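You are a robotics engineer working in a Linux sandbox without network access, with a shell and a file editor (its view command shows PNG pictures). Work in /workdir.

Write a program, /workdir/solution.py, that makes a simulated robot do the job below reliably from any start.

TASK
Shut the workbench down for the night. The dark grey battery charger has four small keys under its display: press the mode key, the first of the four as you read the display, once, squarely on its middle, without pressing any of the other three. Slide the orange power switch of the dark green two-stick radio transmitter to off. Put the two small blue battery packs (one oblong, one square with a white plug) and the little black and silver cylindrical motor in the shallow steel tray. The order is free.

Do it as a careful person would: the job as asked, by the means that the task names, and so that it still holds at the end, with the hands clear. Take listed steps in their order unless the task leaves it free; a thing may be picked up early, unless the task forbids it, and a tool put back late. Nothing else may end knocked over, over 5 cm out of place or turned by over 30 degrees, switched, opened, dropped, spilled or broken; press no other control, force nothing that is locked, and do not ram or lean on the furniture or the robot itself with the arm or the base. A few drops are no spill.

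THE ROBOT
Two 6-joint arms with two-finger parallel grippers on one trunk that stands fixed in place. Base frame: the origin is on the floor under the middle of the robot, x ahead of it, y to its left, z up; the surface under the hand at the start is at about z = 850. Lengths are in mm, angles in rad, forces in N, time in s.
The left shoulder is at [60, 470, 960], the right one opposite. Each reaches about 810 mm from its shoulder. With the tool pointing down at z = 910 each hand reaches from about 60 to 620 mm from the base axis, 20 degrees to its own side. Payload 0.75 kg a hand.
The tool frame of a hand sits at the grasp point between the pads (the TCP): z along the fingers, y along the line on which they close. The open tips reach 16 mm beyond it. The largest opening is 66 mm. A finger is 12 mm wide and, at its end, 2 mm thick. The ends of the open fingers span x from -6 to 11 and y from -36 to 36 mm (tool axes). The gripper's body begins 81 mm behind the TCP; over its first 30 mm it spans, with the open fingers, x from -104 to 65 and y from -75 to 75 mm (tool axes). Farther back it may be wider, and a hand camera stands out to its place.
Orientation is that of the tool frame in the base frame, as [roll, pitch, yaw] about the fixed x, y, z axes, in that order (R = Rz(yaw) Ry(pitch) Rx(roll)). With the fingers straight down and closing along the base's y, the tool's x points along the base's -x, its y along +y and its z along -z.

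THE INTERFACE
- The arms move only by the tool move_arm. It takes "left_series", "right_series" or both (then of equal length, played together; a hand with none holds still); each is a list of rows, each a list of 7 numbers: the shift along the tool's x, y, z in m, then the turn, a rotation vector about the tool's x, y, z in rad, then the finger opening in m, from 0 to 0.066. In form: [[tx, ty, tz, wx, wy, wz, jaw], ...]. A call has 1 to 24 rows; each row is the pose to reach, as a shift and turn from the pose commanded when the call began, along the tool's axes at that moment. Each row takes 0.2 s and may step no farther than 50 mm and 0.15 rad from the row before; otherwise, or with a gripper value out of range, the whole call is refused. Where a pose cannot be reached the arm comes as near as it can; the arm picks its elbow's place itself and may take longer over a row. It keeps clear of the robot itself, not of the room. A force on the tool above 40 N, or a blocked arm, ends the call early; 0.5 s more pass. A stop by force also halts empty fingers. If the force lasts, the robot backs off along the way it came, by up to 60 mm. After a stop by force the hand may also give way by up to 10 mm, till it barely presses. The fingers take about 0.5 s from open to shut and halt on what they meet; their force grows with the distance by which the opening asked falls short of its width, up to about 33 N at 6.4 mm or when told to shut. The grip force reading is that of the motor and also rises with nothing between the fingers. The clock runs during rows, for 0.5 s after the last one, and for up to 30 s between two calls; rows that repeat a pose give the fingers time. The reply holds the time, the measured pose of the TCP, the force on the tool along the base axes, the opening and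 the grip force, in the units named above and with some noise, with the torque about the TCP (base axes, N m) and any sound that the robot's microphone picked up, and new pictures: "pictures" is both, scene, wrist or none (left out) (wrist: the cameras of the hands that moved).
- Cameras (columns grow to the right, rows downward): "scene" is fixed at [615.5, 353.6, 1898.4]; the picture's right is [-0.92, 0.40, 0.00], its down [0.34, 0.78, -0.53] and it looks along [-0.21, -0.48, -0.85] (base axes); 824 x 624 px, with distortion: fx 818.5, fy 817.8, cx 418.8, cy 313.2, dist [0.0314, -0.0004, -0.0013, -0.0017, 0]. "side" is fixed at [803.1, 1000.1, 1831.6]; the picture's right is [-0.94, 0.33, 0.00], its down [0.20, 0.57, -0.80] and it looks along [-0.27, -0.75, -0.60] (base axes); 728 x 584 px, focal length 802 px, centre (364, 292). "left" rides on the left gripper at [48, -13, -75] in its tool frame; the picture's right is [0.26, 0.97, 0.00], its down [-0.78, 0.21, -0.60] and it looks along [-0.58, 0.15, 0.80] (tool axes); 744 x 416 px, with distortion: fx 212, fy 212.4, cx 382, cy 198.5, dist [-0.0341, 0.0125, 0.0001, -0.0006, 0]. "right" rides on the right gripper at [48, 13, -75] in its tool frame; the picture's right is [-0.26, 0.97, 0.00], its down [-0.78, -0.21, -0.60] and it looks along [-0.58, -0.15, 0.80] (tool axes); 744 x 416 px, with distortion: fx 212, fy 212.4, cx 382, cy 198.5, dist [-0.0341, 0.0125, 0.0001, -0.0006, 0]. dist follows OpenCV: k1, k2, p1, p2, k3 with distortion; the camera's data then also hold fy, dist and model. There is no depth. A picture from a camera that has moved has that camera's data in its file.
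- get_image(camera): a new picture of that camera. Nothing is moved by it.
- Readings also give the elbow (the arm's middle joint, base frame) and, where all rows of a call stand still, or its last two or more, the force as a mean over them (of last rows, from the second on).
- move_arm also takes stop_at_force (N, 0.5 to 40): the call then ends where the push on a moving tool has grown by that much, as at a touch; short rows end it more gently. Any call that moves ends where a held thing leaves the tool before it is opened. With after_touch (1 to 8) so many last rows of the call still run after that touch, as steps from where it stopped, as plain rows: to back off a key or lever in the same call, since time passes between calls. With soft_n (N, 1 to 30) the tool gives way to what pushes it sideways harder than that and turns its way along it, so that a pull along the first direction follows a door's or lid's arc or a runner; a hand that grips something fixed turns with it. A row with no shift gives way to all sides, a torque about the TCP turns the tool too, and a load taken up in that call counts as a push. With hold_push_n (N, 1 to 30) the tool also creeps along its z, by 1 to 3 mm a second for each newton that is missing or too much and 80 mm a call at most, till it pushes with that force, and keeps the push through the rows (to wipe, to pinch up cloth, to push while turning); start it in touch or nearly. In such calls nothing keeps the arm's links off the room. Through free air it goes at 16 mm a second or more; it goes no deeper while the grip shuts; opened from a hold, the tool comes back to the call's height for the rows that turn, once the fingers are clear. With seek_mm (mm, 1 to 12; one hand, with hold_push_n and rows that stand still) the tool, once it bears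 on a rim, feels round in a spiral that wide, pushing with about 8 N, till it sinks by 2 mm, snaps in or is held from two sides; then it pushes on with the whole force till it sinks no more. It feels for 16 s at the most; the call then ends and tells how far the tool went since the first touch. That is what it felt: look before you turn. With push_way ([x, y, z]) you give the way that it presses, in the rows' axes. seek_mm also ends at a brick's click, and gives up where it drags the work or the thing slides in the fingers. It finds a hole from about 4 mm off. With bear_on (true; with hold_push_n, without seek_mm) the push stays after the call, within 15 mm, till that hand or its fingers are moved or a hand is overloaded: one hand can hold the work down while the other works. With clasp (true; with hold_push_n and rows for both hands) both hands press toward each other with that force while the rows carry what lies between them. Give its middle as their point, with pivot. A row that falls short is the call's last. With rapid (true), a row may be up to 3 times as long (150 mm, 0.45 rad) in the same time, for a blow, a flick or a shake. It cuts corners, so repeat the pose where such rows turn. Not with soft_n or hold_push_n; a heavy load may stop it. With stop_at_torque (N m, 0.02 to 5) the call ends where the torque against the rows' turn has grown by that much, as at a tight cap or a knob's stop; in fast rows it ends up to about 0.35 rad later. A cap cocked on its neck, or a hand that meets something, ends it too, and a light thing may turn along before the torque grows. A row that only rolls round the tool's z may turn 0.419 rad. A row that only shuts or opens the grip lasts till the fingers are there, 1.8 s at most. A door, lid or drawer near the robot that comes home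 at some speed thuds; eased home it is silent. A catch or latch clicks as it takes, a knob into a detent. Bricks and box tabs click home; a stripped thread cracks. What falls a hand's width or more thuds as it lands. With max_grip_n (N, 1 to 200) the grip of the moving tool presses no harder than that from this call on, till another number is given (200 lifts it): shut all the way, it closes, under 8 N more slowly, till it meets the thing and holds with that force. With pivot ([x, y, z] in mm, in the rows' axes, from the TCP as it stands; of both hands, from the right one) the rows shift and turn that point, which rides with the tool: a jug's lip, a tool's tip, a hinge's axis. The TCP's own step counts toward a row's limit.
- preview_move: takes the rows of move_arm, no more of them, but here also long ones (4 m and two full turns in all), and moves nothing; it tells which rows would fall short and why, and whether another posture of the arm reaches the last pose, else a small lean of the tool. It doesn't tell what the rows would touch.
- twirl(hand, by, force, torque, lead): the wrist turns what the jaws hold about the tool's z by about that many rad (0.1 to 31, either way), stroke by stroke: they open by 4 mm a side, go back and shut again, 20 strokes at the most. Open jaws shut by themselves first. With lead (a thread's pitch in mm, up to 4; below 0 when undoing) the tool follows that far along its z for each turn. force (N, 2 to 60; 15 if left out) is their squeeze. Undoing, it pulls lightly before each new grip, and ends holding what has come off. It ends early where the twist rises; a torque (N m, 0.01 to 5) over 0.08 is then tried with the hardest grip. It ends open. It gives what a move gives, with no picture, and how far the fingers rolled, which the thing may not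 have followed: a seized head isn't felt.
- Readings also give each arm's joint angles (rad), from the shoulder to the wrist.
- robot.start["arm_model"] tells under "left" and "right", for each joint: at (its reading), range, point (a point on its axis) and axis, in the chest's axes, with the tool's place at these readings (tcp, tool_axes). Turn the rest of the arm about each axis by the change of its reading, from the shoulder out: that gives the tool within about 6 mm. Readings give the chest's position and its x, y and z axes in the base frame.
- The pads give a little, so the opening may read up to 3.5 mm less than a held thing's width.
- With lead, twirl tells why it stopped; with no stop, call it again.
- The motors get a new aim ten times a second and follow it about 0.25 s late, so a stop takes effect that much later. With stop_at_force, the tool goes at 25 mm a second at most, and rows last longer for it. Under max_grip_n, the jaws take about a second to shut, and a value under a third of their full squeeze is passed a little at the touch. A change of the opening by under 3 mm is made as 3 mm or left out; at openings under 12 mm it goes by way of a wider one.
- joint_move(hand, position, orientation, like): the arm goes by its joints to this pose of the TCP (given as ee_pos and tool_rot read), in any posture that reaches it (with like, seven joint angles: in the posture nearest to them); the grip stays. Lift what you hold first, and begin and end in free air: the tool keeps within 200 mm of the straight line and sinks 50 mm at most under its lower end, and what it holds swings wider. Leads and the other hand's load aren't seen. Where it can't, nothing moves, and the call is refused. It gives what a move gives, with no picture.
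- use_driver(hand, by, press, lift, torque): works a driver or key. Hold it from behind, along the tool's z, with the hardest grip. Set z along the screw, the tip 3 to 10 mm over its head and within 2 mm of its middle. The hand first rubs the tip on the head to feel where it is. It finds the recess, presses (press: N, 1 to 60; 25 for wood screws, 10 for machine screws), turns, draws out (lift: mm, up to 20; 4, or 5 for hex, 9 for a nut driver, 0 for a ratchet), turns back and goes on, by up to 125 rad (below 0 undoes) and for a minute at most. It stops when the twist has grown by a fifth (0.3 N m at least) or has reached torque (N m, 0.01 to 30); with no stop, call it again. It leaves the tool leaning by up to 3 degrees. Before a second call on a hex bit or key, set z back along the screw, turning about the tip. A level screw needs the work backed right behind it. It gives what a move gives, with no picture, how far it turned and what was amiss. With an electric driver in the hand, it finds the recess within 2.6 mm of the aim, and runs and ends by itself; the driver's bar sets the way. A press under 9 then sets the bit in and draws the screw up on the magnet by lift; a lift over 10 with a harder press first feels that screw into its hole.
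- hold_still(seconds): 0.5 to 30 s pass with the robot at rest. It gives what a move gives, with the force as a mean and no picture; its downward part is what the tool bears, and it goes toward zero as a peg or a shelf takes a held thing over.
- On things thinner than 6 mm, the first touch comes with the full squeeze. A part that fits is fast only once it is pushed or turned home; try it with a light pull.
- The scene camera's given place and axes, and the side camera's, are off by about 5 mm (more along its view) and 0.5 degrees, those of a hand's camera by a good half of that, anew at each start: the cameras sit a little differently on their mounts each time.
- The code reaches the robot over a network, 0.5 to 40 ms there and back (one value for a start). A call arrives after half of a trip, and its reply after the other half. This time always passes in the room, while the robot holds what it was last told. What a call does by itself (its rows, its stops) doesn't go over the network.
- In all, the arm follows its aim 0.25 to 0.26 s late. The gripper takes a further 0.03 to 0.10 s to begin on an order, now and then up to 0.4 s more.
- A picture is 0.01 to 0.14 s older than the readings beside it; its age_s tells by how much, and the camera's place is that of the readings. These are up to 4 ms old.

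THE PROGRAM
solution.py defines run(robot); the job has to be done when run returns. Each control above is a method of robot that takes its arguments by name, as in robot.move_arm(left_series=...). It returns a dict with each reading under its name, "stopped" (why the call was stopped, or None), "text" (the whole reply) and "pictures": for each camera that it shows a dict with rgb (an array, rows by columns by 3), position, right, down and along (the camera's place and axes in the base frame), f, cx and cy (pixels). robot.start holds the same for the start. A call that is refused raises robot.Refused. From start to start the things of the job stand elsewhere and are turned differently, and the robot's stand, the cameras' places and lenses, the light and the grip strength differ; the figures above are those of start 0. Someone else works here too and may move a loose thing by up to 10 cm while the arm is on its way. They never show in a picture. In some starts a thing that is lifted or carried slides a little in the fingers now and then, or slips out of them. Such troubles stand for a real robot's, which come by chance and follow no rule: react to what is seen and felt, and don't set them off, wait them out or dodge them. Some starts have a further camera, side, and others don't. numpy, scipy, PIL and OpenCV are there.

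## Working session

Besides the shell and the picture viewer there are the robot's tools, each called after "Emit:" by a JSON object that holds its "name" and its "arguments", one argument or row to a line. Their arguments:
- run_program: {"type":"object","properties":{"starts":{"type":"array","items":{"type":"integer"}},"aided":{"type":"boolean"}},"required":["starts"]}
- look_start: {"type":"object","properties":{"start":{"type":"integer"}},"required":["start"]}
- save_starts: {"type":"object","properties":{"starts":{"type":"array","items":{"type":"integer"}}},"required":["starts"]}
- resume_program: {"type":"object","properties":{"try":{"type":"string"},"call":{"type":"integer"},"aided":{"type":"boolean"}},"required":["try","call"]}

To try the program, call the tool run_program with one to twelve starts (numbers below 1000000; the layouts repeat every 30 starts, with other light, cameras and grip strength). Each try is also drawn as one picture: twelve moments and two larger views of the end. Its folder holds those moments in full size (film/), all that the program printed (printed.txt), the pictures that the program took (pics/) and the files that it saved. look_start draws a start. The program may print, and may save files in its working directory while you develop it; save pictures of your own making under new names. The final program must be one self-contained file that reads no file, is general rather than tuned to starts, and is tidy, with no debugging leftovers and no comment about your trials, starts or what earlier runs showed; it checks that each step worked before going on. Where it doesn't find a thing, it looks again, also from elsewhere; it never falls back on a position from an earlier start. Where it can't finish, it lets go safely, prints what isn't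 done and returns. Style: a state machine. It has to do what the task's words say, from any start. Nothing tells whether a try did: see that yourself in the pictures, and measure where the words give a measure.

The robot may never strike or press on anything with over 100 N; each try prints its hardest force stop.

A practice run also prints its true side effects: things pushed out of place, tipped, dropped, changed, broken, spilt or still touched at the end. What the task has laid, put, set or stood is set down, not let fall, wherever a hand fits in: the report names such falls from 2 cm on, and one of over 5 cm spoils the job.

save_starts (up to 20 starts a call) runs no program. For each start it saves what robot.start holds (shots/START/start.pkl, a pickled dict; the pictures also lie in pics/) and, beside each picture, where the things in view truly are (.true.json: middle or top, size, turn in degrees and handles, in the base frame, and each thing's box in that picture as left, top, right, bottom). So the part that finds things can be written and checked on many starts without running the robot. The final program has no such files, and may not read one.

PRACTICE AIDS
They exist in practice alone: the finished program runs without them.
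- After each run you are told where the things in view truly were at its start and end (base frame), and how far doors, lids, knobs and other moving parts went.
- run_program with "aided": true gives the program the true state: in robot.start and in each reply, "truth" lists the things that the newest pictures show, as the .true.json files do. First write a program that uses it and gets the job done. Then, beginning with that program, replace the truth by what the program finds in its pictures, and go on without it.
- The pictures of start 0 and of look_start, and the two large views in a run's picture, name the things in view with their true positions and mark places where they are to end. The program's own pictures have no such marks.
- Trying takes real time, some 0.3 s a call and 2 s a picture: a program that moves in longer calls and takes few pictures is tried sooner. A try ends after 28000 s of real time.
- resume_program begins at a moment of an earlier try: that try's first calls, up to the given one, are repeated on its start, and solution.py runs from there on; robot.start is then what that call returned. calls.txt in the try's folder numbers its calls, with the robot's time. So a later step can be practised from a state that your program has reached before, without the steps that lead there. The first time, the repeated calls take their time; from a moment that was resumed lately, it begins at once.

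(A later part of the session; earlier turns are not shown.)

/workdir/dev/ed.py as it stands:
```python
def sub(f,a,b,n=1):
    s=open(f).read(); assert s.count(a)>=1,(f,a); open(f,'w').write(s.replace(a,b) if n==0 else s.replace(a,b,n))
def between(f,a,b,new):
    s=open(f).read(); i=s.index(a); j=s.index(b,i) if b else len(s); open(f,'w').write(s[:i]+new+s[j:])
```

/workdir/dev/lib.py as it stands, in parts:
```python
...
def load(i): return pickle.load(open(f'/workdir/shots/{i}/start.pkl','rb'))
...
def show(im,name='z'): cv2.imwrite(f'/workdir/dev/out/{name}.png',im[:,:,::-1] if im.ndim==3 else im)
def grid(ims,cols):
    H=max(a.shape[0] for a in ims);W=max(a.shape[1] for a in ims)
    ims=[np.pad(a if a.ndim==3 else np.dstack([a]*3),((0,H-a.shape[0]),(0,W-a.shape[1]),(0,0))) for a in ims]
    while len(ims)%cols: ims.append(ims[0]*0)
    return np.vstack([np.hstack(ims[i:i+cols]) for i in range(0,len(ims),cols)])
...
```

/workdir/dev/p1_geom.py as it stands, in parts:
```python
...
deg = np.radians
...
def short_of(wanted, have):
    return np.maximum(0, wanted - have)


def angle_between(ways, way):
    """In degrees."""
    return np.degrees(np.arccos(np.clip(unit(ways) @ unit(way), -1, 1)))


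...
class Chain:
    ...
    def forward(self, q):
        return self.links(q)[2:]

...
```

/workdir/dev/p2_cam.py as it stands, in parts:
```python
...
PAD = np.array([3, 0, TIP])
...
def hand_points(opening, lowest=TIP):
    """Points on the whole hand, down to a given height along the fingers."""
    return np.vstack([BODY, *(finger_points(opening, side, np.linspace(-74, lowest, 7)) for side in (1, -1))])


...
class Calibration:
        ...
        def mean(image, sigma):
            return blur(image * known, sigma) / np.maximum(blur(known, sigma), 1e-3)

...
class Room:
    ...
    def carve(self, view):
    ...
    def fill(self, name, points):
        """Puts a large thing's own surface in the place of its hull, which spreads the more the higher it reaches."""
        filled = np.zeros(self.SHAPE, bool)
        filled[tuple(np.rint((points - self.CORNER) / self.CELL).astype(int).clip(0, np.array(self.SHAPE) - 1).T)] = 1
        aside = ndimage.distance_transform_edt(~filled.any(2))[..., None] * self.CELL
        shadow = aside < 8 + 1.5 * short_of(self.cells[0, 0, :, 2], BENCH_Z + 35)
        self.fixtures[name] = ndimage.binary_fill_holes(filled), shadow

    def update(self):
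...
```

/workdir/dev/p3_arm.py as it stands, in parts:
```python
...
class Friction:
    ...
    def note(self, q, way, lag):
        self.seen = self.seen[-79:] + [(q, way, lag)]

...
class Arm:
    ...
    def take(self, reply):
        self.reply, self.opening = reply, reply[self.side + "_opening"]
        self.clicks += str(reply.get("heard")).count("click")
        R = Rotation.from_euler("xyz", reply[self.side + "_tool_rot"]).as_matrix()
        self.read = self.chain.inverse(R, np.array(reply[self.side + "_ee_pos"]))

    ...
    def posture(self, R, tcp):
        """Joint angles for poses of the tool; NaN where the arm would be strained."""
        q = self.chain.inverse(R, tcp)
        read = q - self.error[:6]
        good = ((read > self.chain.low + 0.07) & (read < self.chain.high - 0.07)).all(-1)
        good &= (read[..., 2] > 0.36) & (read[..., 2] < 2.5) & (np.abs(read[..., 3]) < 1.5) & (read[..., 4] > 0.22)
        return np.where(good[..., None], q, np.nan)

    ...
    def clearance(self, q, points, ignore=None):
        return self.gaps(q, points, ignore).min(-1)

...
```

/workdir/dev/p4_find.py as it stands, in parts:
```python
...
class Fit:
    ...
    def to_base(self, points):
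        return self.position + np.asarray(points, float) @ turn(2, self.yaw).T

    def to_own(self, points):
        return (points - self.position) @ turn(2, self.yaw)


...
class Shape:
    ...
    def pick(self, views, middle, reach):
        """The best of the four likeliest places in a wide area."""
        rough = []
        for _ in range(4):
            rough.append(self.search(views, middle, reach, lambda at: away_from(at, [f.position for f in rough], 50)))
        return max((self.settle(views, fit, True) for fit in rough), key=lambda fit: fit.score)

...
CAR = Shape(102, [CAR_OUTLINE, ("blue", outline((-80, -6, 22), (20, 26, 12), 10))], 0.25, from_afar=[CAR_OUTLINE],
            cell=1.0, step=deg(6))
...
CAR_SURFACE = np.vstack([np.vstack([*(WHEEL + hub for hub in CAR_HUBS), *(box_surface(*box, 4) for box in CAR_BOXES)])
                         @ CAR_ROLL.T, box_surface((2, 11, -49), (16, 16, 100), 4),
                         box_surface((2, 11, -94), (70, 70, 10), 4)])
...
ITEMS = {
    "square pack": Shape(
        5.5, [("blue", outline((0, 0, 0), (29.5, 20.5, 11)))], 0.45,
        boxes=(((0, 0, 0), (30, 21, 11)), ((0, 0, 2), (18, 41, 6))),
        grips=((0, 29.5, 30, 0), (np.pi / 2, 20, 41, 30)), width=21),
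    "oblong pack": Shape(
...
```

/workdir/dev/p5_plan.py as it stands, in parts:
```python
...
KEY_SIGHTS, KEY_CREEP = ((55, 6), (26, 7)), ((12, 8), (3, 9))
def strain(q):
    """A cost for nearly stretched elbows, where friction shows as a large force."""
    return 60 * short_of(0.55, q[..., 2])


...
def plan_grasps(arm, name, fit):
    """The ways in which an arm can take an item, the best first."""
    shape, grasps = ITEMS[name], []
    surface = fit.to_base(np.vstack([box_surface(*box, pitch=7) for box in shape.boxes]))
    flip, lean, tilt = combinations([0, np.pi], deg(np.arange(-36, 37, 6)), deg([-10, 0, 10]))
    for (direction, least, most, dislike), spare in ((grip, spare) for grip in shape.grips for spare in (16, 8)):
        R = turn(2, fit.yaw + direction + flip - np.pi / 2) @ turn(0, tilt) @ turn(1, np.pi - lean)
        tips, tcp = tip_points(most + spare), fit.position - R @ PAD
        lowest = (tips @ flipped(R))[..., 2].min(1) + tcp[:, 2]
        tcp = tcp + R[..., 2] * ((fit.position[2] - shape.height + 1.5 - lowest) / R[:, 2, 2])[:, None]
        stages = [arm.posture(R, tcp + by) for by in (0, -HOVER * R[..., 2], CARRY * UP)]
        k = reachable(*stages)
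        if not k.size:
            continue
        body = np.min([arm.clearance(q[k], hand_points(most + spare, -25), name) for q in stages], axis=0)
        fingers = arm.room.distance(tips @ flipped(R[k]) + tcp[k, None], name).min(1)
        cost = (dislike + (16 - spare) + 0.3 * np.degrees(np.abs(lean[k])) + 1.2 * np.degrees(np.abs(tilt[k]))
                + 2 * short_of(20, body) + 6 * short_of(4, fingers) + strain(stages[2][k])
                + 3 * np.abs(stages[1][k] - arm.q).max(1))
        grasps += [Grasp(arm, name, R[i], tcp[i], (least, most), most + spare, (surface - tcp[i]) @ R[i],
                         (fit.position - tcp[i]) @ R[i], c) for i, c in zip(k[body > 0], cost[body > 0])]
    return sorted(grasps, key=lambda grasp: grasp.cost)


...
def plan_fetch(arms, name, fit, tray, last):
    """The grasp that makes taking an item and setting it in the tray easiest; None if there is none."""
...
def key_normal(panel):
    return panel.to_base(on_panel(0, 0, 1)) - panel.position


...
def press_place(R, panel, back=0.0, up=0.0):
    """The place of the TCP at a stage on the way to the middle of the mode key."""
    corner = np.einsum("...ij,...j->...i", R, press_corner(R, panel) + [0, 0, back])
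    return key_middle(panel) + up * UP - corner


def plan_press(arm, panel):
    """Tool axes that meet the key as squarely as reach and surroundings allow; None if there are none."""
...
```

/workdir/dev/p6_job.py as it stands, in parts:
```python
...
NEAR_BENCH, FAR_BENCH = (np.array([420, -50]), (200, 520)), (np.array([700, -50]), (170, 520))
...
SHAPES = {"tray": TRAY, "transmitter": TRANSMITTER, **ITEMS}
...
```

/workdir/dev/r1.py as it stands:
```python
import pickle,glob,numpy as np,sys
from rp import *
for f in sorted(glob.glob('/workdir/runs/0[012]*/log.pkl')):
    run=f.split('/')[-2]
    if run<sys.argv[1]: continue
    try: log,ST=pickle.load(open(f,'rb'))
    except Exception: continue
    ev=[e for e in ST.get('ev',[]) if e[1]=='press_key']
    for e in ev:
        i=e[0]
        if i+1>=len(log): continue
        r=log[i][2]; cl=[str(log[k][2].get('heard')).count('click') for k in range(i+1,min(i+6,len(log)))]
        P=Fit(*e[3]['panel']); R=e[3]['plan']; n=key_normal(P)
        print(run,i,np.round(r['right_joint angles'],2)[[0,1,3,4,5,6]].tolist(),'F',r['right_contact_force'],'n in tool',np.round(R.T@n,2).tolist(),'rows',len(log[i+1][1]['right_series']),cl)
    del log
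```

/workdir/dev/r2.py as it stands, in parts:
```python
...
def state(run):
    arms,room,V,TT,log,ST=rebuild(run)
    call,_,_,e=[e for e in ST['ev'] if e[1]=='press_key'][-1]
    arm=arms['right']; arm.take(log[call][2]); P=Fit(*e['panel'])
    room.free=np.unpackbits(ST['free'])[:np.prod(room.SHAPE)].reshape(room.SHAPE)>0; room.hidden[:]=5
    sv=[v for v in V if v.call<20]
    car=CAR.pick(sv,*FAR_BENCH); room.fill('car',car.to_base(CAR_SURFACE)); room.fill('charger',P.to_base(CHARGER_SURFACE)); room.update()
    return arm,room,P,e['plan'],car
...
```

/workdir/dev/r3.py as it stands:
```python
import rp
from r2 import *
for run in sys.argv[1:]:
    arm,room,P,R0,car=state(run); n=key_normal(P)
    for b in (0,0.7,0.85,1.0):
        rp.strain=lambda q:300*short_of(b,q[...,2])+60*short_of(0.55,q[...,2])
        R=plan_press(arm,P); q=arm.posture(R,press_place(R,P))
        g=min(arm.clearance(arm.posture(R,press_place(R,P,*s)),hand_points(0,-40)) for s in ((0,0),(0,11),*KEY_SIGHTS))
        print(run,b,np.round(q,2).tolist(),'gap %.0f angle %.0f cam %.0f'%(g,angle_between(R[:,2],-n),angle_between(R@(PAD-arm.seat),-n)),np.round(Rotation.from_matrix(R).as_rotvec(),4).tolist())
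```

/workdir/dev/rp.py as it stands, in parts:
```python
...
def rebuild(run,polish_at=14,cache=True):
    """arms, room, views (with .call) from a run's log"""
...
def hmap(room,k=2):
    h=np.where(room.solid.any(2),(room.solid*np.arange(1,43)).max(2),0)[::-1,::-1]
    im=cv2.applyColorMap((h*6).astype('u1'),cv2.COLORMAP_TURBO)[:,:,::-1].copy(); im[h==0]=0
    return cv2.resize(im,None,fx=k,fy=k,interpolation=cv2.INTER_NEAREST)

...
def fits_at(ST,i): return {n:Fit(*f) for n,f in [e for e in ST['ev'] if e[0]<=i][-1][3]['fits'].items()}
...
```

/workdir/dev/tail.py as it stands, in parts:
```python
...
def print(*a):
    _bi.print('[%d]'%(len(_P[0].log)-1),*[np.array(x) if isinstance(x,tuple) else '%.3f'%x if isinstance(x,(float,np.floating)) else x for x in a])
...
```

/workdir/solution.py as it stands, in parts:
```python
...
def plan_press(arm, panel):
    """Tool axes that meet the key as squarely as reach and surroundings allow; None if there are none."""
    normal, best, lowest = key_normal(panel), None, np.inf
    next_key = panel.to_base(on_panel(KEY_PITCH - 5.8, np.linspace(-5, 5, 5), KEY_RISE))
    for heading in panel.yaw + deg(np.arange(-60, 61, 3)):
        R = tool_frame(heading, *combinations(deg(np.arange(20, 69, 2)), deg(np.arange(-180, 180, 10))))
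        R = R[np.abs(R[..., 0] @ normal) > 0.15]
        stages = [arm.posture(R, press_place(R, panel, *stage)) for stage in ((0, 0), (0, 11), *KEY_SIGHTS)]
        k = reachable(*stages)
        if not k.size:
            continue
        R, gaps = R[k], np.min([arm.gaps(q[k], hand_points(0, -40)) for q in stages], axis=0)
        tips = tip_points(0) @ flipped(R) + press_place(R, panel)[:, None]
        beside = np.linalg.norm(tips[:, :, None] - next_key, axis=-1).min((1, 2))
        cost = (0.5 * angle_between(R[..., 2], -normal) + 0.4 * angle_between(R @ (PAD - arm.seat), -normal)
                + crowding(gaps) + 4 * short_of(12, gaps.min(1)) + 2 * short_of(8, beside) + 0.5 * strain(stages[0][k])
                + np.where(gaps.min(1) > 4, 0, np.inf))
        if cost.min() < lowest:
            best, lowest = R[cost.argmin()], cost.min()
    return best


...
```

View /workdir/dev/out/z.png

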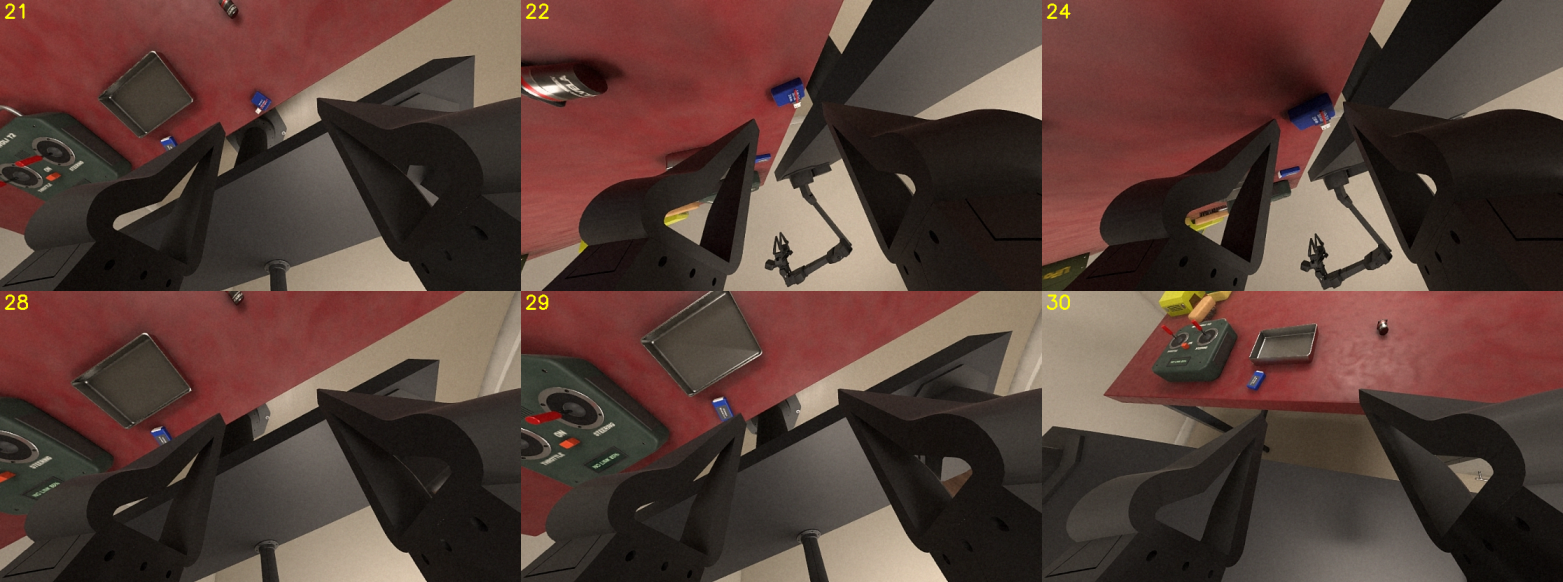

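```bash
cd /workdir/dev; sed -n 120,312p p2_cam.py; cat r2.py
```

```text
    def sharpness(self, points):
        """How large level patches at these places show, compared with one right under the camera at 200 mm."""
        way = self.position - points
        return np.maximum(way[..., 2], 0) / np.linalg.norm(way, axis=-1) ** 3 * 200 ** 2

    def sees(self, points):
        """Which of a list of points are in the picture and not behind the fingers."""
        return sample(self.clear, self.project(np.atleast_2d(points))[None])[0] > 0.99


# ---------------------------------------------------------------------------------------------- calibration

class Calibration:
    """Finds each arm's joint offsets and camera seat, so that all its views of the bench's mottling agree."""

    SPREAD = np.r_[deg([1.2, 0.4, 0.4, 3, 3, 3, 0.3, 0.3, 0.3]), 2.5, 2.5, 2.5]
    CELL, PATCH, PLENTY = 1.5, 14, 60
    PLANE = np.stack([*np.meshgrid(np.arange(200, 640, CELL), np.arange(-680, 680, CELL))], -1)
    PLANE = np.concatenate([PLANE, np.full_like(PLANE[..., :1], BENCH_Z)], -1)

    def __init__(self, arms):
        self.arms, self.views, self.textures, self.pairs = arms, [], [], []

    def add(self, view, search):
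        """Takes in a new view, unless there are plenty."""
        if len(self.views) >= self.PLENTY:
            return
        self.views.append(view)
        self.textures.append(self.texture(view))
        if self.tie(len(self.views) - 1, search):
            self.solve()
            self.textures[-1] = self.texture(view)
            if search > 10:
                self.textures = [self.texture(v) for v in self.views]

    def polish(self):
        """Matches all views afresh, now that they nearly agree; tells the mean mismatch in rad."""
        self.textures = [self.texture(v) for v in self.views]
        self.pairs = []
        for index in range(len(self.views)):
            self.tie(index, 6)
        return self.solve() if self.pairs else np.inf

    def texture(self, view):
        """The mottling as seen from above, evened out in contrast, and where it is known."""
        height = view.position[2] - BENCH_Z
        pixels = view.project(self.PLANE)
        known = sample(grown(view.bench & view.clear, -3), pixels) > 0.99
        known &= np.linalg.norm(self.PLANE - view.position, axis=-1) < 2.6 * height
        linear = view.rgb.astype(np.float32) ** 2.2
        pigment = np.log(np.maximum(linear[..., 0] - linear[..., 1], 50))
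        flat = sample(blur(pigment, max(0.8, 130 / height)), pixels)

        def mean(image, sigma):
            return blur(image * known, sigma) / np.maximum(blur(known, sigma), 1e-3)

        detail = (mean(flat, 1) - mean(flat, 4)) * known
        return detail / (np.sqrt(mean(detail ** 2, 6)) + 2e-3), known

    def tie(self, index, search):
        known = self.textures[index][1]
        overlap = [(known & other[1]).sum() for other in self.textures[:index]]
        ties = 0
        for other in np.argsort(overlap)[::-1][:4]:
            found = self.match(self.textures[index], self.textures[other], search)
            if len(found):
                found = found[np.linspace(0, len(found) - 1, min(len(found), 30)).astype(int)]
                rays = [unit((self.PLANE[0, 0] + np.c_[cells * self.CELL, np.zeros(len(cells))] - view.position)
                             @ view.axes) for cells, view in ((found[:, :2], self.views[index]),
                                                              (found[:, 2:], self.views[other]))]
                self.pairs.append((np.tile([index, other], (len(found), 1)), np.stack(rays, 1)))
                ties += len(found)
        return ties

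    def match(self, first, second, search):
        """Cells of the first texture and the places where they show in the second."""
        half, size = self.PATCH, 2 * self.PATCH + 1
        share = [cv2.blur(known.astype(np.float32), (size, size)) for _, known in (first, second)]
        spots = np.argwhere(((share[0] > 0.8) & (share[1] > 0.6))[half:-half:12, half:-half:12]) * 12 + half
        padded, found = np.pad(second[0], search), []
        for r, c in spots[::len(spots) // 150 + 1]:
            score = cv2.matchTemplate(padded[r - half:r + half + 1 + 2 * search, c - half:c + half + 1 + 2 * search],
                                      first[0][r - half:r + half + 1, c - half:c + half + 1], cv2.TM_CCORR) / size ** 2
            _, best, _, (i, j) = cv2.minMaxLoc(score)
            if best > 0.35 and 0 < min(i, j) and max(i, j) < 2 * search:
                di, dj = (0.5 * (a - b) / min(a - 2 * best + b, -1e-6)
                          for a, b in (score[j, [i - 1, i + 1]], score[[j - 1, j + 1], i]))
                found.append((c, r, c + i + di - search, r + j + dj - search))
        found = np.array(found).reshape(-1, 4)
        if len(found) >= 10:
            _, agree = cv2.findHomography(found[:, :2], found[:, 2:], cv2.RANSAC, 1.0)
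            if agree is not None and agree.sum() >= max(10, 0.25 * len(found)):
                return found[agree.ravel() > 0]
        return found[:0]

    def solve(self):
        which, rays = (np.concatenate(part) for part in zip(*self.pairs))
        angles = np.array([view.angles for view in self.views])
        owned = [np.array([view.arm is arm for view in self.views]) for arm in self.arms]

        def mismatch(scaled):
            axes, position = np.zeros((len(angles), 3, 3)), np.zeros((len(angles), 3))
            for arm, own, error in zip(self.arms, owned, scaled.reshape(len(self.arms), -1) * self.SPREAD):
                axes[own], position[own] = arm.camera_pose(angles[own], error)
            way, origin = np.einsum("nkij,nkj->nki", axes[which], rays), position[which]
            reach = (BENCH_Z - origin[..., 2]) / np.minimum(way[..., 2], -0.05)
            hit = origin + way * reach[..., None]
            return (hit[:, 0, :2] - hit[:, 1, :2]) / reach.mean(1, keepdims=True)

        def residual(scaled):
            miss = mismatch(scaled).ravel() / 0.003
            return np.r_[miss / (1 + miss ** 2) ** 0.25, scaled]

        fit = least_squares(residual, np.ravel([arm.error / self.SPREAD for arm in self.arms]),
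                            method="lm", ftol=1e-4, diff_step=None)
        for arm, error in zip(self.arms, fit.x.reshape(len(self.arms), -1) * self.SPREAD):
            arm.error = error
        for view in self.views:
            view.place()
        return np.median(np.linalg.norm(mismatch(fit.x), axis=1))


# ---------------------------------------------------------------------------------------------- free space

class Room:
    """What stands on the bench: the space through which no view has seen the bare bench or the mat."""

    CELL, CEILING = 5.0, BENCH_Z + 215
    CORNER = np.array([252.5, -647.5, BENCH_Z + 7.5])
    SHAPE = (124, 240, 42)

    def __init__(self):
        self.cells = (np.indices(self.SHAPE).transpose(1, 2, 3, 0) * self.CELL + self.CORNER).astype(np.float32)
        self.free = np.zeros(self.SHAPE, bool)
        self.hidden = np.zeros(self.SHAPE, np.uint8)
        self.solid = self.field = None
        self.things, self.fixtures = {}, {}

    def carve(self, view):
        ground = grown(grown(view.bench | view.mat, -2), 1)
        left = ~self.free
        u, v = np.rint(view.project(self.cells[left])).astype(int).T
        inside = (u >= 0) & (u < ground.shape[1]) & (v >= 0) & (v < ground.shape[0])
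        u, v = u * inside, v * inside
        seen = inside & view.clear[v, u]
        self.free[left] = seen & ground[v, u]
        self.hidden[left] += seen

    def note(self, name, fit, boxes):
        """Puts a recognised thing's own boxes in the place of its rough hull."""
        self.things[name] = fit, np.array(boxes, float)
        low, high = (extreme(np.vstack([block(*box) for box in boxes]), axis=0) for extreme in (np.min, np.max))
        top = high[2] + (high - low)[:2].min()
        own = fit.to_own(self.cells)
        self.free |= ((own > low - 12) & (own < np.r_[high[:2], top] + 12)).all(-1)

    def fill(self, name, points):
        """Puts a large thing's own surface in the place of its hull, which spreads the more the higher it reaches."""
        filled = np.zeros(self.SHAPE, bool)
        filled[tuple(np.rint((points - self.CORNER) / self.CELL).astype(int).clip(0, np.array(self.SHAPE) - 1).T)] = 1
        aside = ndimage.distance_transform_edt(~filled.any(2))[..., None] * self.CELL
        shadow = aside < 8 + 1.5 * short_of(self.cells[0, 0, :, 2], BENCH_Z + 35)
        self.fixtures[name] = ndimage.binary_fill_holes(filled), shadow

    def update(self):
        hull = ~self.free & (self.hidden >= 3) & ~np.any([shadow for _, shadow in self.fixtures.values()], axis=0)
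        if "car" in self.fixtures:
            for level in range(1, self.SHAPE[2]):  # nothing else on the bench overhangs much
                hull[..., level] &= grown(hull[..., level - 1], level % 2)
        self.solid = np.any([hull, *(filled for filled, _ in self.fixtures.values())], axis=0)
        depth = np.where(self.solid, 0.5 - ndimage.distance_transform_cdt(self.solid),
                         ndimage.distance_transform_edt(~self.solid) - 0.5)
        self.field = depth.astype(np.float32) * self.CELL

    def distance(self, points, ignore=None):
        """How far points are from the nearest thing; before the first look, from the height the hands start at."""
        if self.field is None:
            return points[..., 2] - self.CEILING
        flat = points.reshape(-1, 3)
        index = (flat - self.CORNER) / self.CELL
        inside = np.clip(index, 0, np.array(self.SHAPE) - 1)
        gap = ndimage.map_coordinates(self.field, inside.T, order=1)
        beyond = np.linalg.norm(index - inside, axis=-1) * self.CELL
        gap = np.where(beyond > 0, np.hypot(np.maximum(gap, 0), beyond), gap)
        low = np.flatnonzero(flat[:, 2] < BENCH_Z + 110)
        for name, (fit, boxes) in self.things.items():
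            if name != ignore:
                near = low[np.abs(flat[low, :2] - fit.position[:2]).max(1, initial=0) < boxes[:, 1].max() / 2 + 70]
                out = np.abs(fit.to_own(flat[near])[:, None] - boxes[:, 0]) - boxes[:, 1] / 2
                signed = np.linalg.norm(np.maximum(out, 0), axis=-1) + np.minimum(out.max(-1), 0)
                gap[near] = np.minimum(gap[near], signed.min(1))
        return gap.reshape(points.shape[:-1])
from rp import *
def state(run):
    arms,room,V,TT,log,ST=rebuild(run)
    call,_,_,e=[e for e in ST['ev'] if e[1]=='press_key'][-1]
    arm=arms['right']; arm.take(log[call][2]); P=Fit(*e['panel'])
    room.free=np.unpackbits(ST['free'])[:np.prod(room.SHAPE)].reshape(room.SHAPE)>0; room.hidden[:]=5
    sv=[v for v in V if v.call<20]
    car=CAR.pick(sv,*FAR_BENCH); room.fill('car',car.to_base(CAR_SURFACE)); room.fill('charger',P.to_base(CHARGER_SURFACE)); room.update()
    return arm,room,P,e['plan'],car
if __name__=='__main__':
    arm,room,P,R0,car=state(sys.argv[1]); c=arm.chain; n=key_normal(P)
    np.set_printoptions(precision=2)
    print(c.shoulder,c.upper,c.fore,c.hand,arm.q,'tool z',R0[:,2],'n',n,'key',key_middle(P),car)
    print('rows: lean; cols: heading; entries best gap/bend/angle')
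    H=np.arange(-30,46,10); print('   ',*['%10d'%h for h in H])
    for lean in range(28,81,4):
        out=[]
        for h in H:
            R=tool_frame(deg(h),deg(lean),deg(np.arange(-180,180,10)))
            st=[arm.posture(R,press_place(R,P,*s)) for s in ((0,0),(0,11))]; k=reachable(*st)
            if not k.size: out.append('%10s'%'-'); continue
            g=np.min([arm.gaps(q[k],hand_points(0,-40)) for q in st],axis=0).min(1); i=g.argmax()
            out.append('%3d/%.1f/%2d'%(g[i],st[0][k[i],2],angle_between(R[k[i],:,2],-n)))
        print('%3d'%lean,*out)
```

```bash
cd /workdir/dev; cat > s1.py <<'E'
from rp import *
def room_at(run,upto=22):
    arms,room,V,TT,log,ST=rebuild(run)
    for v in V:
        if v.call<=upto: room.carve(v)
    F=fits_at(ST,upto)
    for n,f in F.items(): room.note(n,f,SHAPES[n].boxes)
    car=CAR.pick([v for v in V if v.call<20],*FAR_BENCH); room.fill('car',car.to_base(CAR_SURFACE)); room.update()
    for a in arms.values(): a.take(log[upto][2])
    return arms,room,V,TT,log,ST,F
if __name__=='__main__':
    ims=[]
    for run in sys.argv[1:]:
        arms,room,V,TT,log,ST,F=room_at(run)
        im=hmap(room,3)
        for n,f in F.items():
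            i=(f.position-room.CORNER)/5; cv2.circle(im,(int((239-i[1])*3),int((123-i[0])*3)),5,(255,255,255),1)
        ims.append(im)
        if run.endswith('23'):
            for g in plan_grasps(arms['right'],'square pack',F['square pack'])[:6]: print(g.R[:,2],g.R[:,1],g.tcp,g.cost,g.widths)
            a=arms['right']
            for i in (22,23,24,25):
                a.take(log[i][2]); R,t=a.chain.forward(a.q); print(i,t,R[:,2]*100,R[:,1]*100,F['square pack'].to_own(t+np.array([[8.5,23,16],[-2.5,23,16],[8.5,-23,16],[-2.5,-23,16]])@R.T).ravel())
    show(grid(ims,2))
E
python s1.py 040_start23 040_start24
```

```text
[-0.6 -0.2 -0.8] [ 0.3 -0.9  0. ] [ 310.5 -255.8  869.4] 43.61432212161085 (20, 41)
[-0.5 -0.2 -0.9] [-0.3  0.9  0. ] [ 313.8 -254.6  866.6] 45.62531181200298 (20, 41)
[-0.6 -0.2 -0.8] [-0.3  0.9  0. ] [ 315.1 -254.1  865.9] 47.4041013425496 (20, 41)
[-0.6 -0.2 -0.8] [ 0.3 -0.9  0. ] [ 310.5 -255.8  869.4] 51.61432212161085 (20, 41)
[-0.5 -0.2 -0.9] [-0.3  0.9  0. ] [ 313.8 -254.6  866.6] 53.62531181200298 (20, 41)
[-0.4  0.  -0.9] [-0.3  0.9  0.2] [ 315.6 -257.1  872.1] 55.35716877654462 (20, 41)
22 [ 328.7 -289.1  911.1] [-38.4  46.1 -80. ] [-88.6 -42.8  17.9] [-13.9 -37.7  42.1 -13.6 -28.7  48.4  31.2 -33.1  33.9  31.4 -24.1  40.2]
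23 [ 318.2 -276.9  892.5] [-33.3  50.9 -79.4] [-92.5 -33.9  17.1] [-19.3 -19.9  23.3 -18.2 -11.   29.7  26.  -19.8  15.4  27.1 -10.9  21.8]
24 [ 311.6 -266.6  873.6] [-33.3  50.3 -79.7] [-92.5 -34.   17.1] [-22.   -8.1   4.3 -20.9   0.8  10.7  23.3  -7.9  -3.6  24.4   1.    2.8]
25 [ 311.1 -266.3  873.6] [-33.5  50.3 -79.7] [-92.4 -34.1  17.3] [-22.5  -7.7   4.4 -21.4   1.2  10.7  22.8  -7.4  -3.6  23.9   1.5   2.8]
```

View /workdir/dev/out/z.png

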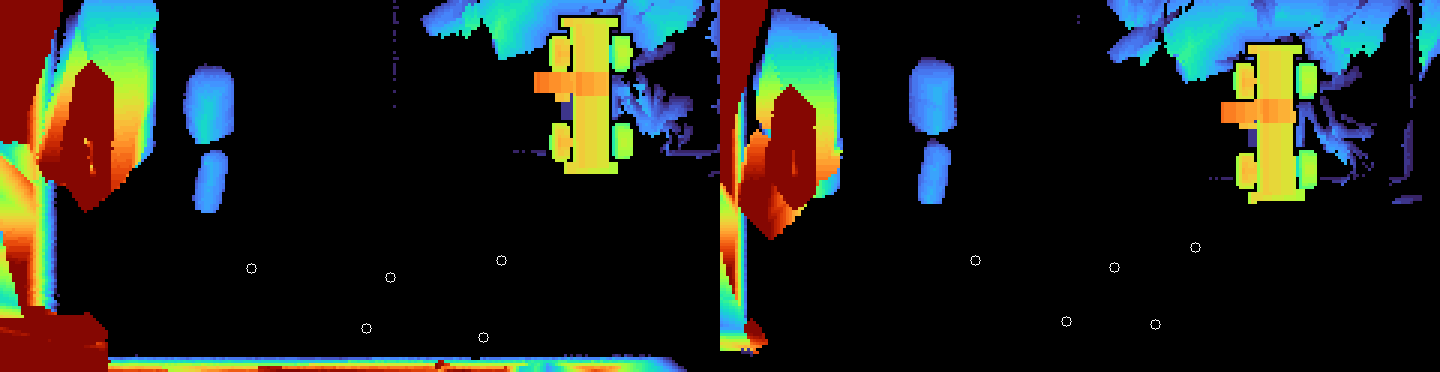

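```bash
cd /workdir/dev; cat > s2.py <<'E'
import pickle,glob,numpy as np,sys
for f in sorted(glob.glob('/workdir/runs/*/log.pkl')):
    run=f.split('/')[-2]
    if run<sys.argv[1]: continue
    try: log,ST=pickle.load(open(f,'rb'))
    except Exception: continue
    out=[]
    for e in ST.get('ev',[]):
        if e[1]=='take_hold' and e[3].get('grasp'):
            side,R,tcp,c=e[3]['grasp']; i=e[0]
            w=[log[k][2].get(side+'_opening') for k in range(i+1,min(i+7,len(log)))]
            out.append('%s%s l%d t%d c%d w%.0f'%(e[2][:3],side[0],round(np.degrees(np.arcsin(abs(R[2,0])))),round(np.degrees(np.arcsin(abs(R[2,1])))),c,min(x for x in w if x is not None)))
    if out: print(run,' | '.join(out))
    del log
E
python s2.py 016
```

```text
017_start1 squr l0 t0 c5 w29 | motr l0 t0 c1 w14
017_start5 squr l0 t0 c7 w29 | oblr l18 t0 c14 w37 | motr l0 t0 c3 w14
017_start6 squr l18 t0 c46 w29 | oblr l0 t0 c3 w22 | motr l36 t0 c79 w20
017_start7 squr l36 t0 c13 w29 | oblr l12 t0 c23 w37 | motr l0 t0 c3 w14
018_start1 squr l0 t0 c5 w29 | oblr l30 t0 c10 w22 | motr l0 t0 c1 w14
018_start10 squr l0 t0 c3 w29 | oblr l18 t0 c15 w37 | motr l6 t0 c8 w15
018_start11 squr l35 t10 c24 w29 | obll l29 t10 c46 w0 | motr l6 t10 c23 w14
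019_start10 squr l0 t0 c3 w29 | oblr l18 t0 c15 w37 | motr l6 t0 c7 w14
019_start11 squr l35 t10 c24 w0 | squr l6 t0 c13 w30 | oblr l0 t0 c1 w22 | motr l0 t0 c4 w14
019_start5 squr l0 t0 c7 w29 | oblr l18 t0 c14 w37 | motr l6 t0 c4 w14
019_start7 squr l36 t0 c13 w29 | oblr l6 t0 c22 w37 | motr l0 t0 c5 w14
020_start12 squr l0 t0 c4 w29 | obll l24 t0 c11 w22 | motr l6 t0 c3 w14
020_start14 squr l0 t0 c2 w29 | oblr l0 t0 c1 w22 | motr l0 t0 c1 w14
020_start15 squr l0 t0 c2 w29 | oblr l0 t0 c5 w22 | motr l0 t0 c4 w14
020_start16 squr l0 t0 c1 w29 | oblr l6 t0 c2 w22 | motr l0 t0 c1 w14
020_start17 squr l0 t0 c4 w29 | obll l24 t0 c13 w22 | motr l6 t0 c5 w14
020_start5 squr l0 t0 c5 w29 | oblr l12 t0 c7 w22 | motr l6 t0 c5 w14
040_start20 squr l0 t0 c1 w29 | obll l12 t0 c8 w22 | motr l6 t0 c3 w14 | motr l6 t0 c5 w14
040_start22 squr l0 t0 c4 w29 | oblr l0 t0 c4 w22 | motr l0 t0 c3 w14
040_start23 squr l35 t10 c53 w0 | oblr l0 t0 c12 w22 | motr l0 t0 c2 w14
040_start24 squr l0 t0 c3 w29 | oblr l0 t0 c2 w22 | motr l0 t0 c7 w14
040_start26 squr l0 t0 c7 w29 | oblr l0 t0 c2 w22 | motr l0 t0 c1 w13
040_start27 squr l0 t0 c5 w29 | oblr l0 t10 c13 w22 | motr l0 t0 c1 w14
```

```bash
cd /workdir/dev; python - <<'E'
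from ed import *
sub('p2_cam.py','''        if "car" in self.fixtures:
            for level''','''        edge = np.argmax(self.free[..., 0].mean(1) > 0.5)
        hull[:edge + 1] = False  # no view shows bench behind the space before its near edge
        if "car" in self.fixtures:
            for level''')
sub('p5_plan.py','deg([-10, 0, 10]))','deg([-10, -5, 0, 5, 10]))')
sub('p5_plan.py','''        cost = (dislike + (16 - spare) + 0.3 * np.degrees(np.abs(lean[k])) + 1.2 * np.degrees(np.abs(tilt[k]))
                + 2 * short_of''','''        uneven = most * np.sin(np.abs(tilt[k]))
        cost = (dislike + (16 - spare) + 0.3 * np.degrees(np.abs(lean[k])) + 4 * uneven + 2 * uneven ** 2
                + 2 * short_of''')
E
ls out | grep S_ | tr '\n' ' '; ls /workdir/runs | tr '\n' ' '
cat > s3.py <<'E'
from s1 import *
for run in sys.argv[1:]:
    arms,room,V,TT,log,ST,F=room_at(run,20)
    out=[]
    for n in ITEMS:
        if n not in F: continue
        g=plan_fetch(list(arms.values()),n,F[n],F['tray'],False)
        out.append('%s None'%n if g is None else '%s%s %s l%d t%d c%d w%d'%(n[:3],g.arm.side[0],F[n].position[:2].round(),round(np.degrees(np.arcsin(abs(g.R[2,0])))),round(np.degrees(np.arcsin(abs(g.R[2,1])))),g.cost,g.widths[0]))
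    print(run,np.argmax(room.free[...,0].mean(1)>0.5),' | '.join(out),flush=True)
E
python s3.py 040_start23 019_start11 017_start6 017_start7 040_start27
```

```text
S_008_start0.pkl S_009_start19.pkl S_009_start2.pkl S_009_start21.pkl S_009_start25.pkl S_010_start18.pkl S_010_start19.pkl S_010_start21.pkl S_011_start18.pkl S_011_start2.pkl S_011_start21.pkl S_012_start18.pkl S_012_start2.pkl S_012_start21.pkl S_015_start18.pkl S_015_start2.pkl S_015_start21.pkl S_017_start1.pkl S_017_start5.pkl S_017_start6.pkl S_017_start7.pkl S_018_start1.pkl S_018_start10.pkl S_018_start11.pkl 003_start0 004_start0 005_start13 005_start3 005_start4 005_start8 006_start0 006_start19 006_start2 006_start9 007_start0 008_start0 009_start19 009_start2 009_start21 009_start25 010_start18 010_start19 010_start21 011_start18 011_start2 011_start21 012_start18 012_start2 012_start21 013_start2 014_start2 015_start18 015_start2 015_start21 016_start18 017_start1 017_start5 017_start6 017_start7 018_start1 018_start10 018_start11 018_start5 018_start7 019_start10 019_start11 019_start5 019_start7 020_start12 020_start14 020_start15 020_start16 020_start17 020_start5 021_start16 022_start16 023_start16 024_start16 025_start16 026_start16 027_start16 028_start17 029_start16 030_start16 031_start16 032_start16 033_start16 034_start16 035_start16 036_start16 037_start16 038_start17 039_start14 040_start20 040_start22 040_start23 040_start24 040_start26 040_start27 040_start23 5 squr [ 304. -258.] l0 t0 c4 w29 | oblr [320. -62.] l0 t0 c2 w23 | motr [ 434. -288.] l0 t0 c4 w14
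019_start11 0 squr [ 310. -156.] l0 t0 c3 w29 | obll [265.   2.] l0 t0 c5 w23 | motr [ 286. -270.] l0 t0 c7 w14
017_start6 0 squr [296. -16.] l0 t0 c6 w29 | oblr [344. -82.] l0 t0 c1 w23 | motr [ 524. -330.] l24 t0 c13 w14
017_start7 0 squr [ 244. -232.] l0 t0 c4 w29 | oblr [307. -66.] l0 t0 c5 w23 | motr [ 416. -323.] l0 t0 c6 w14
040_start27 0 squr [ 289. -224.] l0 t0 c7 w29 | oblr [282.   6.] l0 t0 c3 w23 | motr [ 349. -118.] l0 t0 c4 w14
```

```bash
cd /workdir/dev; python - <<'E'
from ed import *
sub('p2_cam.py','''        edge = np.argmax(self.free[..., 0].mean(1) > 0.5)
        hull[:edge + 1] = False  # no view shows bench behind the space before its near edge
''','''        near_edge = ndimage.median_filter(self.free[..., 0].argmax(0), 61)
        hull[np.arange(self.SHAPE[0])[:, None] <= near_edge + 1] = False  # no bench shows behind the space before it
''')
E
cat > s4.py <<'E'
import pickle,numpy as np,sys
np.set_printoptions(precision=2,suppress=True,linewidth=190)
log,ST=pickle.load(open(f'/workdir/runs/{sys.argv[1]}/log.pkl','rb')); h=sys.argv[4] if len(sys.argv)>4 else 'right'
ev={}
for e in ST['ev']: ev.setdefault(e[0],[]).append(e[1])
for i in range(int(sys.argv[2]),int(sys.argv[3])):
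    n,k,r=log[i]
    if h+'_ee_pos' not in r: continue
    print(i,n[:5],len(k.get('right_series',k.get('left_series',[]))), 'R' if 'right_series' in k else 'L', round(r['t'],1), r[h+'_ee_pos'], np.array(r[h+'_joint angles'])[[0,1,3,4,5,6]], r[h+'_opening'], r[h+'_contact_force'], r.get('heard') or '',ev.get(i,''))
E
python s4.py 040_start20 52 70; python s3.py 040_start23 019_start11
```

```text
52 move_ 10 L 182.9 [253.5, -591.8, 1128.7] [-0.59 -0.39  1.73  0.03  1.82 -0.05] 66.0 [2.2, -1.2, 2.0]  
53 move_ 21 R 188.3 [408.9, -159.7, 979.2] [ 0.83  0.65  0.92 -0.26  1.9  -1.13] 66.0 [-12.8, -13.7, -4.7]  ['hover']
54 move_ 8 R 191.6 [414.6, -175.0, 912.4] [ 0.71  0.5   1.36 -0.04  1.4  -0.71] 31.9 [11.7, 10.5, -2.8]  ['take_hold']
55 move_ 5 R 193.5 [416.2, -176.8, 893.8] [ 0.71  0.51  1.4  -0.04  1.33 -0.71] 31.9 [3.7, 3.9, 6.6]  
56 move_ 7 R 195.4 [415.6, -179.4, 868.5] [ 0.7   0.54  1.45 -0.04  1.26 -0.71] 31.9 [2.6, 3.7, 5.3]  
57 move_ 4 R 197.0 [415.5, -179.7, 868.1] [ 0.7   0.54  1.45 -0.04  1.26 -0.71] 13.9 [5.9, 6.2, 9.3]  
58 move_ 7 R 198.9 [415.5, -177.7, 899.0] [ 0.7   0.5   1.4  -0.04  1.34 -0.71] 13.9 [4.6, 3.8, -7.0]  ['carry']
59 move_ 20 R 203.6 [430.1, -6.8, 895.0] [ 0.89  0.95  0.59  0.01  1.53 -2.9 ] 13.9 [-23.2, -29.4, -5.2]  ['set_down']
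60 move_ 4 R 204.9 [428.9, -9.9, 885.9] [ 0.89  0.95  0.63  0.    1.51 -2.9 ] 13.9 [-2.1, -2.4, -0.6]  
61 joint 0 L 205.7 [428.4, -10.7, 881.6] [ 0.89  0.95  0.63  0.    1.51 -2.9 ] 13.9 [1.1, 0.7, 4.1]  ['recover']
62 move_ 24 R 211.0 [415.9, -179.8, 870.0] [ 0.7   0.54  1.44 -0.04  1.27 -0.72] 13.9 [4.0, 2.8, 6.0]  
63 move_ 1 R 211.8 [415.8, -180.0, 869.8] [ 0.7   0.54  1.44 -0.04  1.27 -0.72] 13.9 [2.2, 2.6, 5.4]  ['let_go']
64 move_ 4 R 213.2 [415.6, -180.4, 869.3] [ 0.7   0.54  1.44 -0.04  1.27 -0.72] 13.9 [1.9, 2.4, 4.9]  
65 move_ 4 R 214.9 [415.6, -180.5, 869.1] [ 0.7   0.54  1.45 -0.04  1.27 -0.72] 21.8 [5.2, 5.1, 1.8]  
66 move_ 8 R 217.1 [416.0, -180.3, 925.7] [ 0.7   0.47  1.35 -0.04  1.42 -0.73] 21.8 [7.9, 7.1, -3.3]  ['check_tray']
67 move_ 18 R 221.4 [398.5, -14.6, 981.5] [ 1.04  0.64  0.92 -0.34  1.4  -2.4 ] 65.5 [-7.8, -14.6, -3.8]  
68 move_ 8 R 225.1 [382.7, -62.6, 935.8] [ 1.02  0.25  1.9  -0.96  0.38 -1.9 ] 65.5 [6.9, 13.6, -5.1]  
69 move_ 9 R 228.2 [366.0, 14.0, 938.4] [ 1.26  0.85  0.85 -0.81  1.52 -2.52] 65.5 [-9.4, -29.5, -3.4]  ['choose', 'find_item']
040_start23 5 squr [ 304. -258.] l0 t0 c4 w29 | oblr [320. -62.] l0 t0 c2 w23 | motr [ 434. -288.] l0 t0 c4 w14
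019_start11 0 squr [ 310. -156.] l0 t0 c3 w29 | obll [265.   2.] l0 t0 c5 w23 | motr [ 286. -270.] l0 t0 c7 w14
```

```bash
cd /workdir/dev; python - <<'E'
from ed import *
sub('p5_plan.py','return 60 * short_of(0.55, q[..., 2])','return 40 * (short_of(0.8, q[..., 2]) + short_of(0.55, q[..., 2]))')
E
python r1.py 020 | cut -c1-200;  sed -i 's/0\[012\]\*/0*/' r1.py; python r1.py 040 | cut -c1-200; cat > r4.py <<'E'
from r2 import *
for run in sys.argv[1:]:
    arm,room,P,R0,car=state(run); n=key_normal(P)
    for R in (R0,plan_press(arm,P)):
        q=arm.posture(R,press_place(R,P))
        g=min(arm.clearance(arm.posture(R,press_place(R,P,*s)),hand_points(0,-40)) for s in ((0,0),(0,11),*KEY_SIGHTS))
        print(run,np.round(q,2).tolist(),'gap %.0f angle %.0f cam %.0f'%(g,angle_between(R[:,2],-n),angle_between(R@(PAD-arm.seat),-n)),np.round(n@R,2).tolist())
E
python r4.py 040_start22 040_start23 040_start24 040_start27
```

```text
020_start12 85 [0.46, 1.07, 0.62, -0.89, 0.85, -2.08] F [-12.0, -5.2, 3.1] n in tool [0.53, 0.18, -0.83] rows 7 [1, 0, 0, 0, 0]
020_start14 80 [0.45, 1.05, 0.64, -0.97, 0.94, -1.71] F [-14.4, -6.8, 1.6] n in tool [0.56, 0.16, -0.82] rows 7 [0, 1, 0, 0, 0]
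020_start15 78 [0.46, 1.08, 0.57, -0.81, 0.89, -2.05] F [-31.4, -16.4, 1.0] n in tool [0.5, 0.2, -0.84] rows 7 [1, 0, 0, 0, 0]
020_start16 83 [0.43, 1.02, 0.69, -0.93, 0.87, -1.89] F [-27.7, -12.8, 2.0] n in tool [0.51, 0.23, -0.83] rows 7 [2, 0, 0, 0, 0]
020_start17 87 [0.45, 1.05, 0.63, -0.81, 0.84, -2.1] F [-16.5, -8.4, 2.3] n in tool [0.5, 0.19, -0.85] rows 7 [1, 0, 0, 0, 0]
020_start5 95 [0.4, 1.06, 0.63, -0.84, 0.92, -1.97] F [4.8, 2.4, 2.4] n in tool [0.51, 0.22, -0.83] rows 5 [0, 1, 0, 0, 0]
040_start20 103 [0.44, 1.07, 0.62, -0.81, 0.84, -1.86] F [-23.6, -12.2, 2.1] n in tool [0.54, 0.08, -0.84] rows 4 [1, 0, 0, 0, 0]
040_start22 84 [0.55, 1.12, 0.59, -1.07, 0.78, -0.62] F [3.9, 3.3, 2.6] n in tool [0.35, -0.52, -0.78] rows 3 [1, 0, 0, 0, 0]
040_start23 123 [0.31, 1.16, 0.53, -0.8, 0.64, -1.28] F [-2.1, -1.1, 1.2] n in tool [0.51, -0.36, -0.78] rows 3 [1, 0, 0, 0, 0]
040_start24 79 [0.45, 1.09, 0.58, -0.84, 0.87, -2.0] F [-26.6, -13.6, 1.1] n in tool [0.53, 0.19, -0.83] rows 4 [2, 0, 0, 0, 0]
040_start26 80 [0.54, 1.13, 0.56, -1.02, 0.8, -1.0] F [-10.3, -5.6, 3.0] n in tool [0.52, -0.36, -0.78] rows 4 [1, 0, 0, 0, 0]
040_start27 82 [0.41, 1.08, 0.57, -0.83, 0.97, -1.84] F [-4.2, -1.3, 2.5] n in tool [0.52, 0.14, -0.84] rows 4 [1, 0, 0, 0, 0]
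040_start22 [0.53, -0.25, 0.41, -1.02, 0.76, -0.65] gap 13 angle 39 cam 38 [0.35, -0.52, -0.78]
040_start22 [0.53, -0.24, 0.39, -1.02, 0.78, -0.65] gap 13 angle 39 cam 38 [0.35, -0.52, -0.78]
040_start23 [nan, nan, nan, nan, nan, nan] gap nan angle 39 cam 30 [0.51, -0.36, -0.78]
040_start23 [0.34, -0.23, 0.41, -1.0, 0.59, -0.92] gap 10 angle 41 cam 36 [0.45, -0.47, -0.76]
040_start24 [0.46, -0.27, 0.39, -0.87, 0.84, -1.99] gap 11 angle 34 cam 7 [0.53, 0.19, -0.83]
040_start24 [0.48, -0.28, 0.45, -1.01, 0.81, -0.97] gap 18 angle 38 cam 28 [0.53, -0.32, -0.79]
040_start27 [0.4, -0.29, 0.39, -0.81, 0.95, -1.82] gap 13 angle 32 cam 4 [0.52, 0.14, -0.84]
040_start27 [0.39, -0.34, 0.5, -0.87, 0.86, -1.93] gap 15 angle 34 cam 7 [0.51, 0.22, -0.83]
```

```bash
cd /workdir/dev; python r2.py 040_start24; python r3.py 040_start24 040_start22 040_start27 040_start23 | cut -c1-100
```

```text
[  60. -470.  960.] 305.90201045432826 299.9400773487932 199.70741097916226 [ 0.46 -0.27  0.38 -0.85  0.85 -2.01] tool z [ 0.79 -0.24 -0.56] n [-0.43 -0.07  0.9 ] key [ 761.19 -255.49  881.52] [ 660.5 -376.5  952. ] 1 0.38
rows: lean; cols: heading; entries best gap/bend/angle
           -30        -20        -10          0         10         20         30         40
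 28          -          -          -          -          -          -          -          -
 32          -          -          -          -          -          -          -          -
 36          -          -          -          -          -          -          -          -
 40          -          -          -          -          -          -          -          -
 44          -          -          -          -  -2/0.4/18  -4/0.4/19  -7/0.4/21          -
 48          -          -          -   5/0.5/22   0/0.6/22  -3/0.6/23  -6/0.5/25  -7/0.5/28
 52          -          -   8/0.5/28   6/0.6/26  -1/0.7/26  -4/0.7/27  -6/0.7/29  -7/0.5/31
 56          -          -  11/0.6/32   5/0.7/30  -1/0.8/30 -12/0.8/31  -7/0.7/32 -11/0.6/35
 60          -  16/0.4/38  14/0.7/36   5/0.8/34  -1/0.9/34          - -17/0.8/36 -15/0.7/39
 64          -  19/0.4/42  11/0.7/40   5/0.9/38          -          - -23/0.9/40 -28/0.7/43
 68          -  12/0.5/46  11/0.7/44          -          -          -          - -36/0.8/46
 72          -   4/0.5/50          -          -          -          -          -          -
 76          -  -2/0.5/54          -          -          -          -          -          -
 80          -          -          -          -          -          -          -          -
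040_start24 0 [0.48, -0.28, 0.45, -1.01, 0.81, -0.97] gap 18 angle 38 cam 28 [-2.079, 1.3944, -1.388
040_start24 0.7 [0.46, -0.36, 0.65, -1.13, 0.64, -0.88] gap 13 angle 39 cam 30 [-2.0921, 1.2496, -1.
040_start24 0.85 [0.46, -0.36, 0.65, -1.13, 0.64, -0.88] gap 13 angle 39 cam 30 [-2.0921, 1.2496, -1
040_start24 1.0 [0.46, -0.36, 0.65, -1.13, 0.64, -0.88] gap 13 angle 39 cam 30 [-2.0921, 1.2496, -1.
040_start22 0 [0.53, -0.24, 0.39, -1.02, 0.78, -0.65] gap 13 angle 39 cam 38 [-1.7616, 1.5314, -1.22
040_start22 0.7 [0.53, -0.29, 0.52, -1.13, 0.68, -0.73] gap 10 angle 40 cam 35 [-1.9247, 1.3228, -1.
040_start22 0.85 [0.53, -0.29, 0.52, -1.13, 0.68, -0.73] gap 10 angle 40 cam 35 [-1.9247, 1.3228, -1
040_start22 1.0 [0.53, -0.29, 0.52, -1.13, 0.68, -0.73] gap 10 angle 40 cam 35 [-1.9247, 1.3228, -1.
040_start27 0 [0.39, -0.34, 0.5, -0.87, 0.86, -1.93] gap 15 angle 34 cam 7 [2.5911, -0.5366, 1.3203]
040_start27 0.7 [0.4, -0.4, 0.72, -1.18, 0.72, -0.78] gap 14 angle 40 cam 28 [-2.0333, 1.4343, -1.44
040_start27 0.85 [0.37, -0.46, 0.83, -1.24, 0.58, -0.41] gap 13 angle 39 cam 38 [-1.7377, 1.5756, -1
040_start27 1.0 [0.37, -0.46, 0.83, -1.24, 0.58, -0.41] gap 13 angle 39 cam 38 [-1.7377, 1.5756, -1.
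040_start23 0 [0.34, -0.23, 0.41, -1.0, 0.59, -0.92] gap 10 angle 41 cam 36 [-1.8989, 1.3898, -1.345
040_start23 0.7 [0.32, -0.27, 0.48, -1.01, 0.52, -0.92] gap 10 angle 40 cam 36 [-1.9217, 1.3307, -1.
040_start23 0.85 [0.32, -0.27, 0.48, -1.01, 0.52, -0.92] gap 10 angle 40 cam 36 [-1.9217, 1.3307, -1
040_start23 1.0 [0.32, -0.27, 0.48, -1.01, 0.52, -0.92] gap 10 angle 40 cam 36 [-1.9217, 1.3307, -1.
```

```bash
cd /workdir/dev; ./mk; sed -i "s/^SKIP=\[\]/SKIP=[*ITEMS,'switch']/; s/+ 0.5 \* strain(stages\[0\]\[k\])/+ 3 * strain(stages[0][k])/" ../solution.py; grep -n "3 \* strain" ../solution.py
```

```text
1136:                + crowding(gaps) + 4 * short_of(12, gaps.min(1)) + 2 * short_of(8, beside) + 3 * strain(stages[0][k])
```

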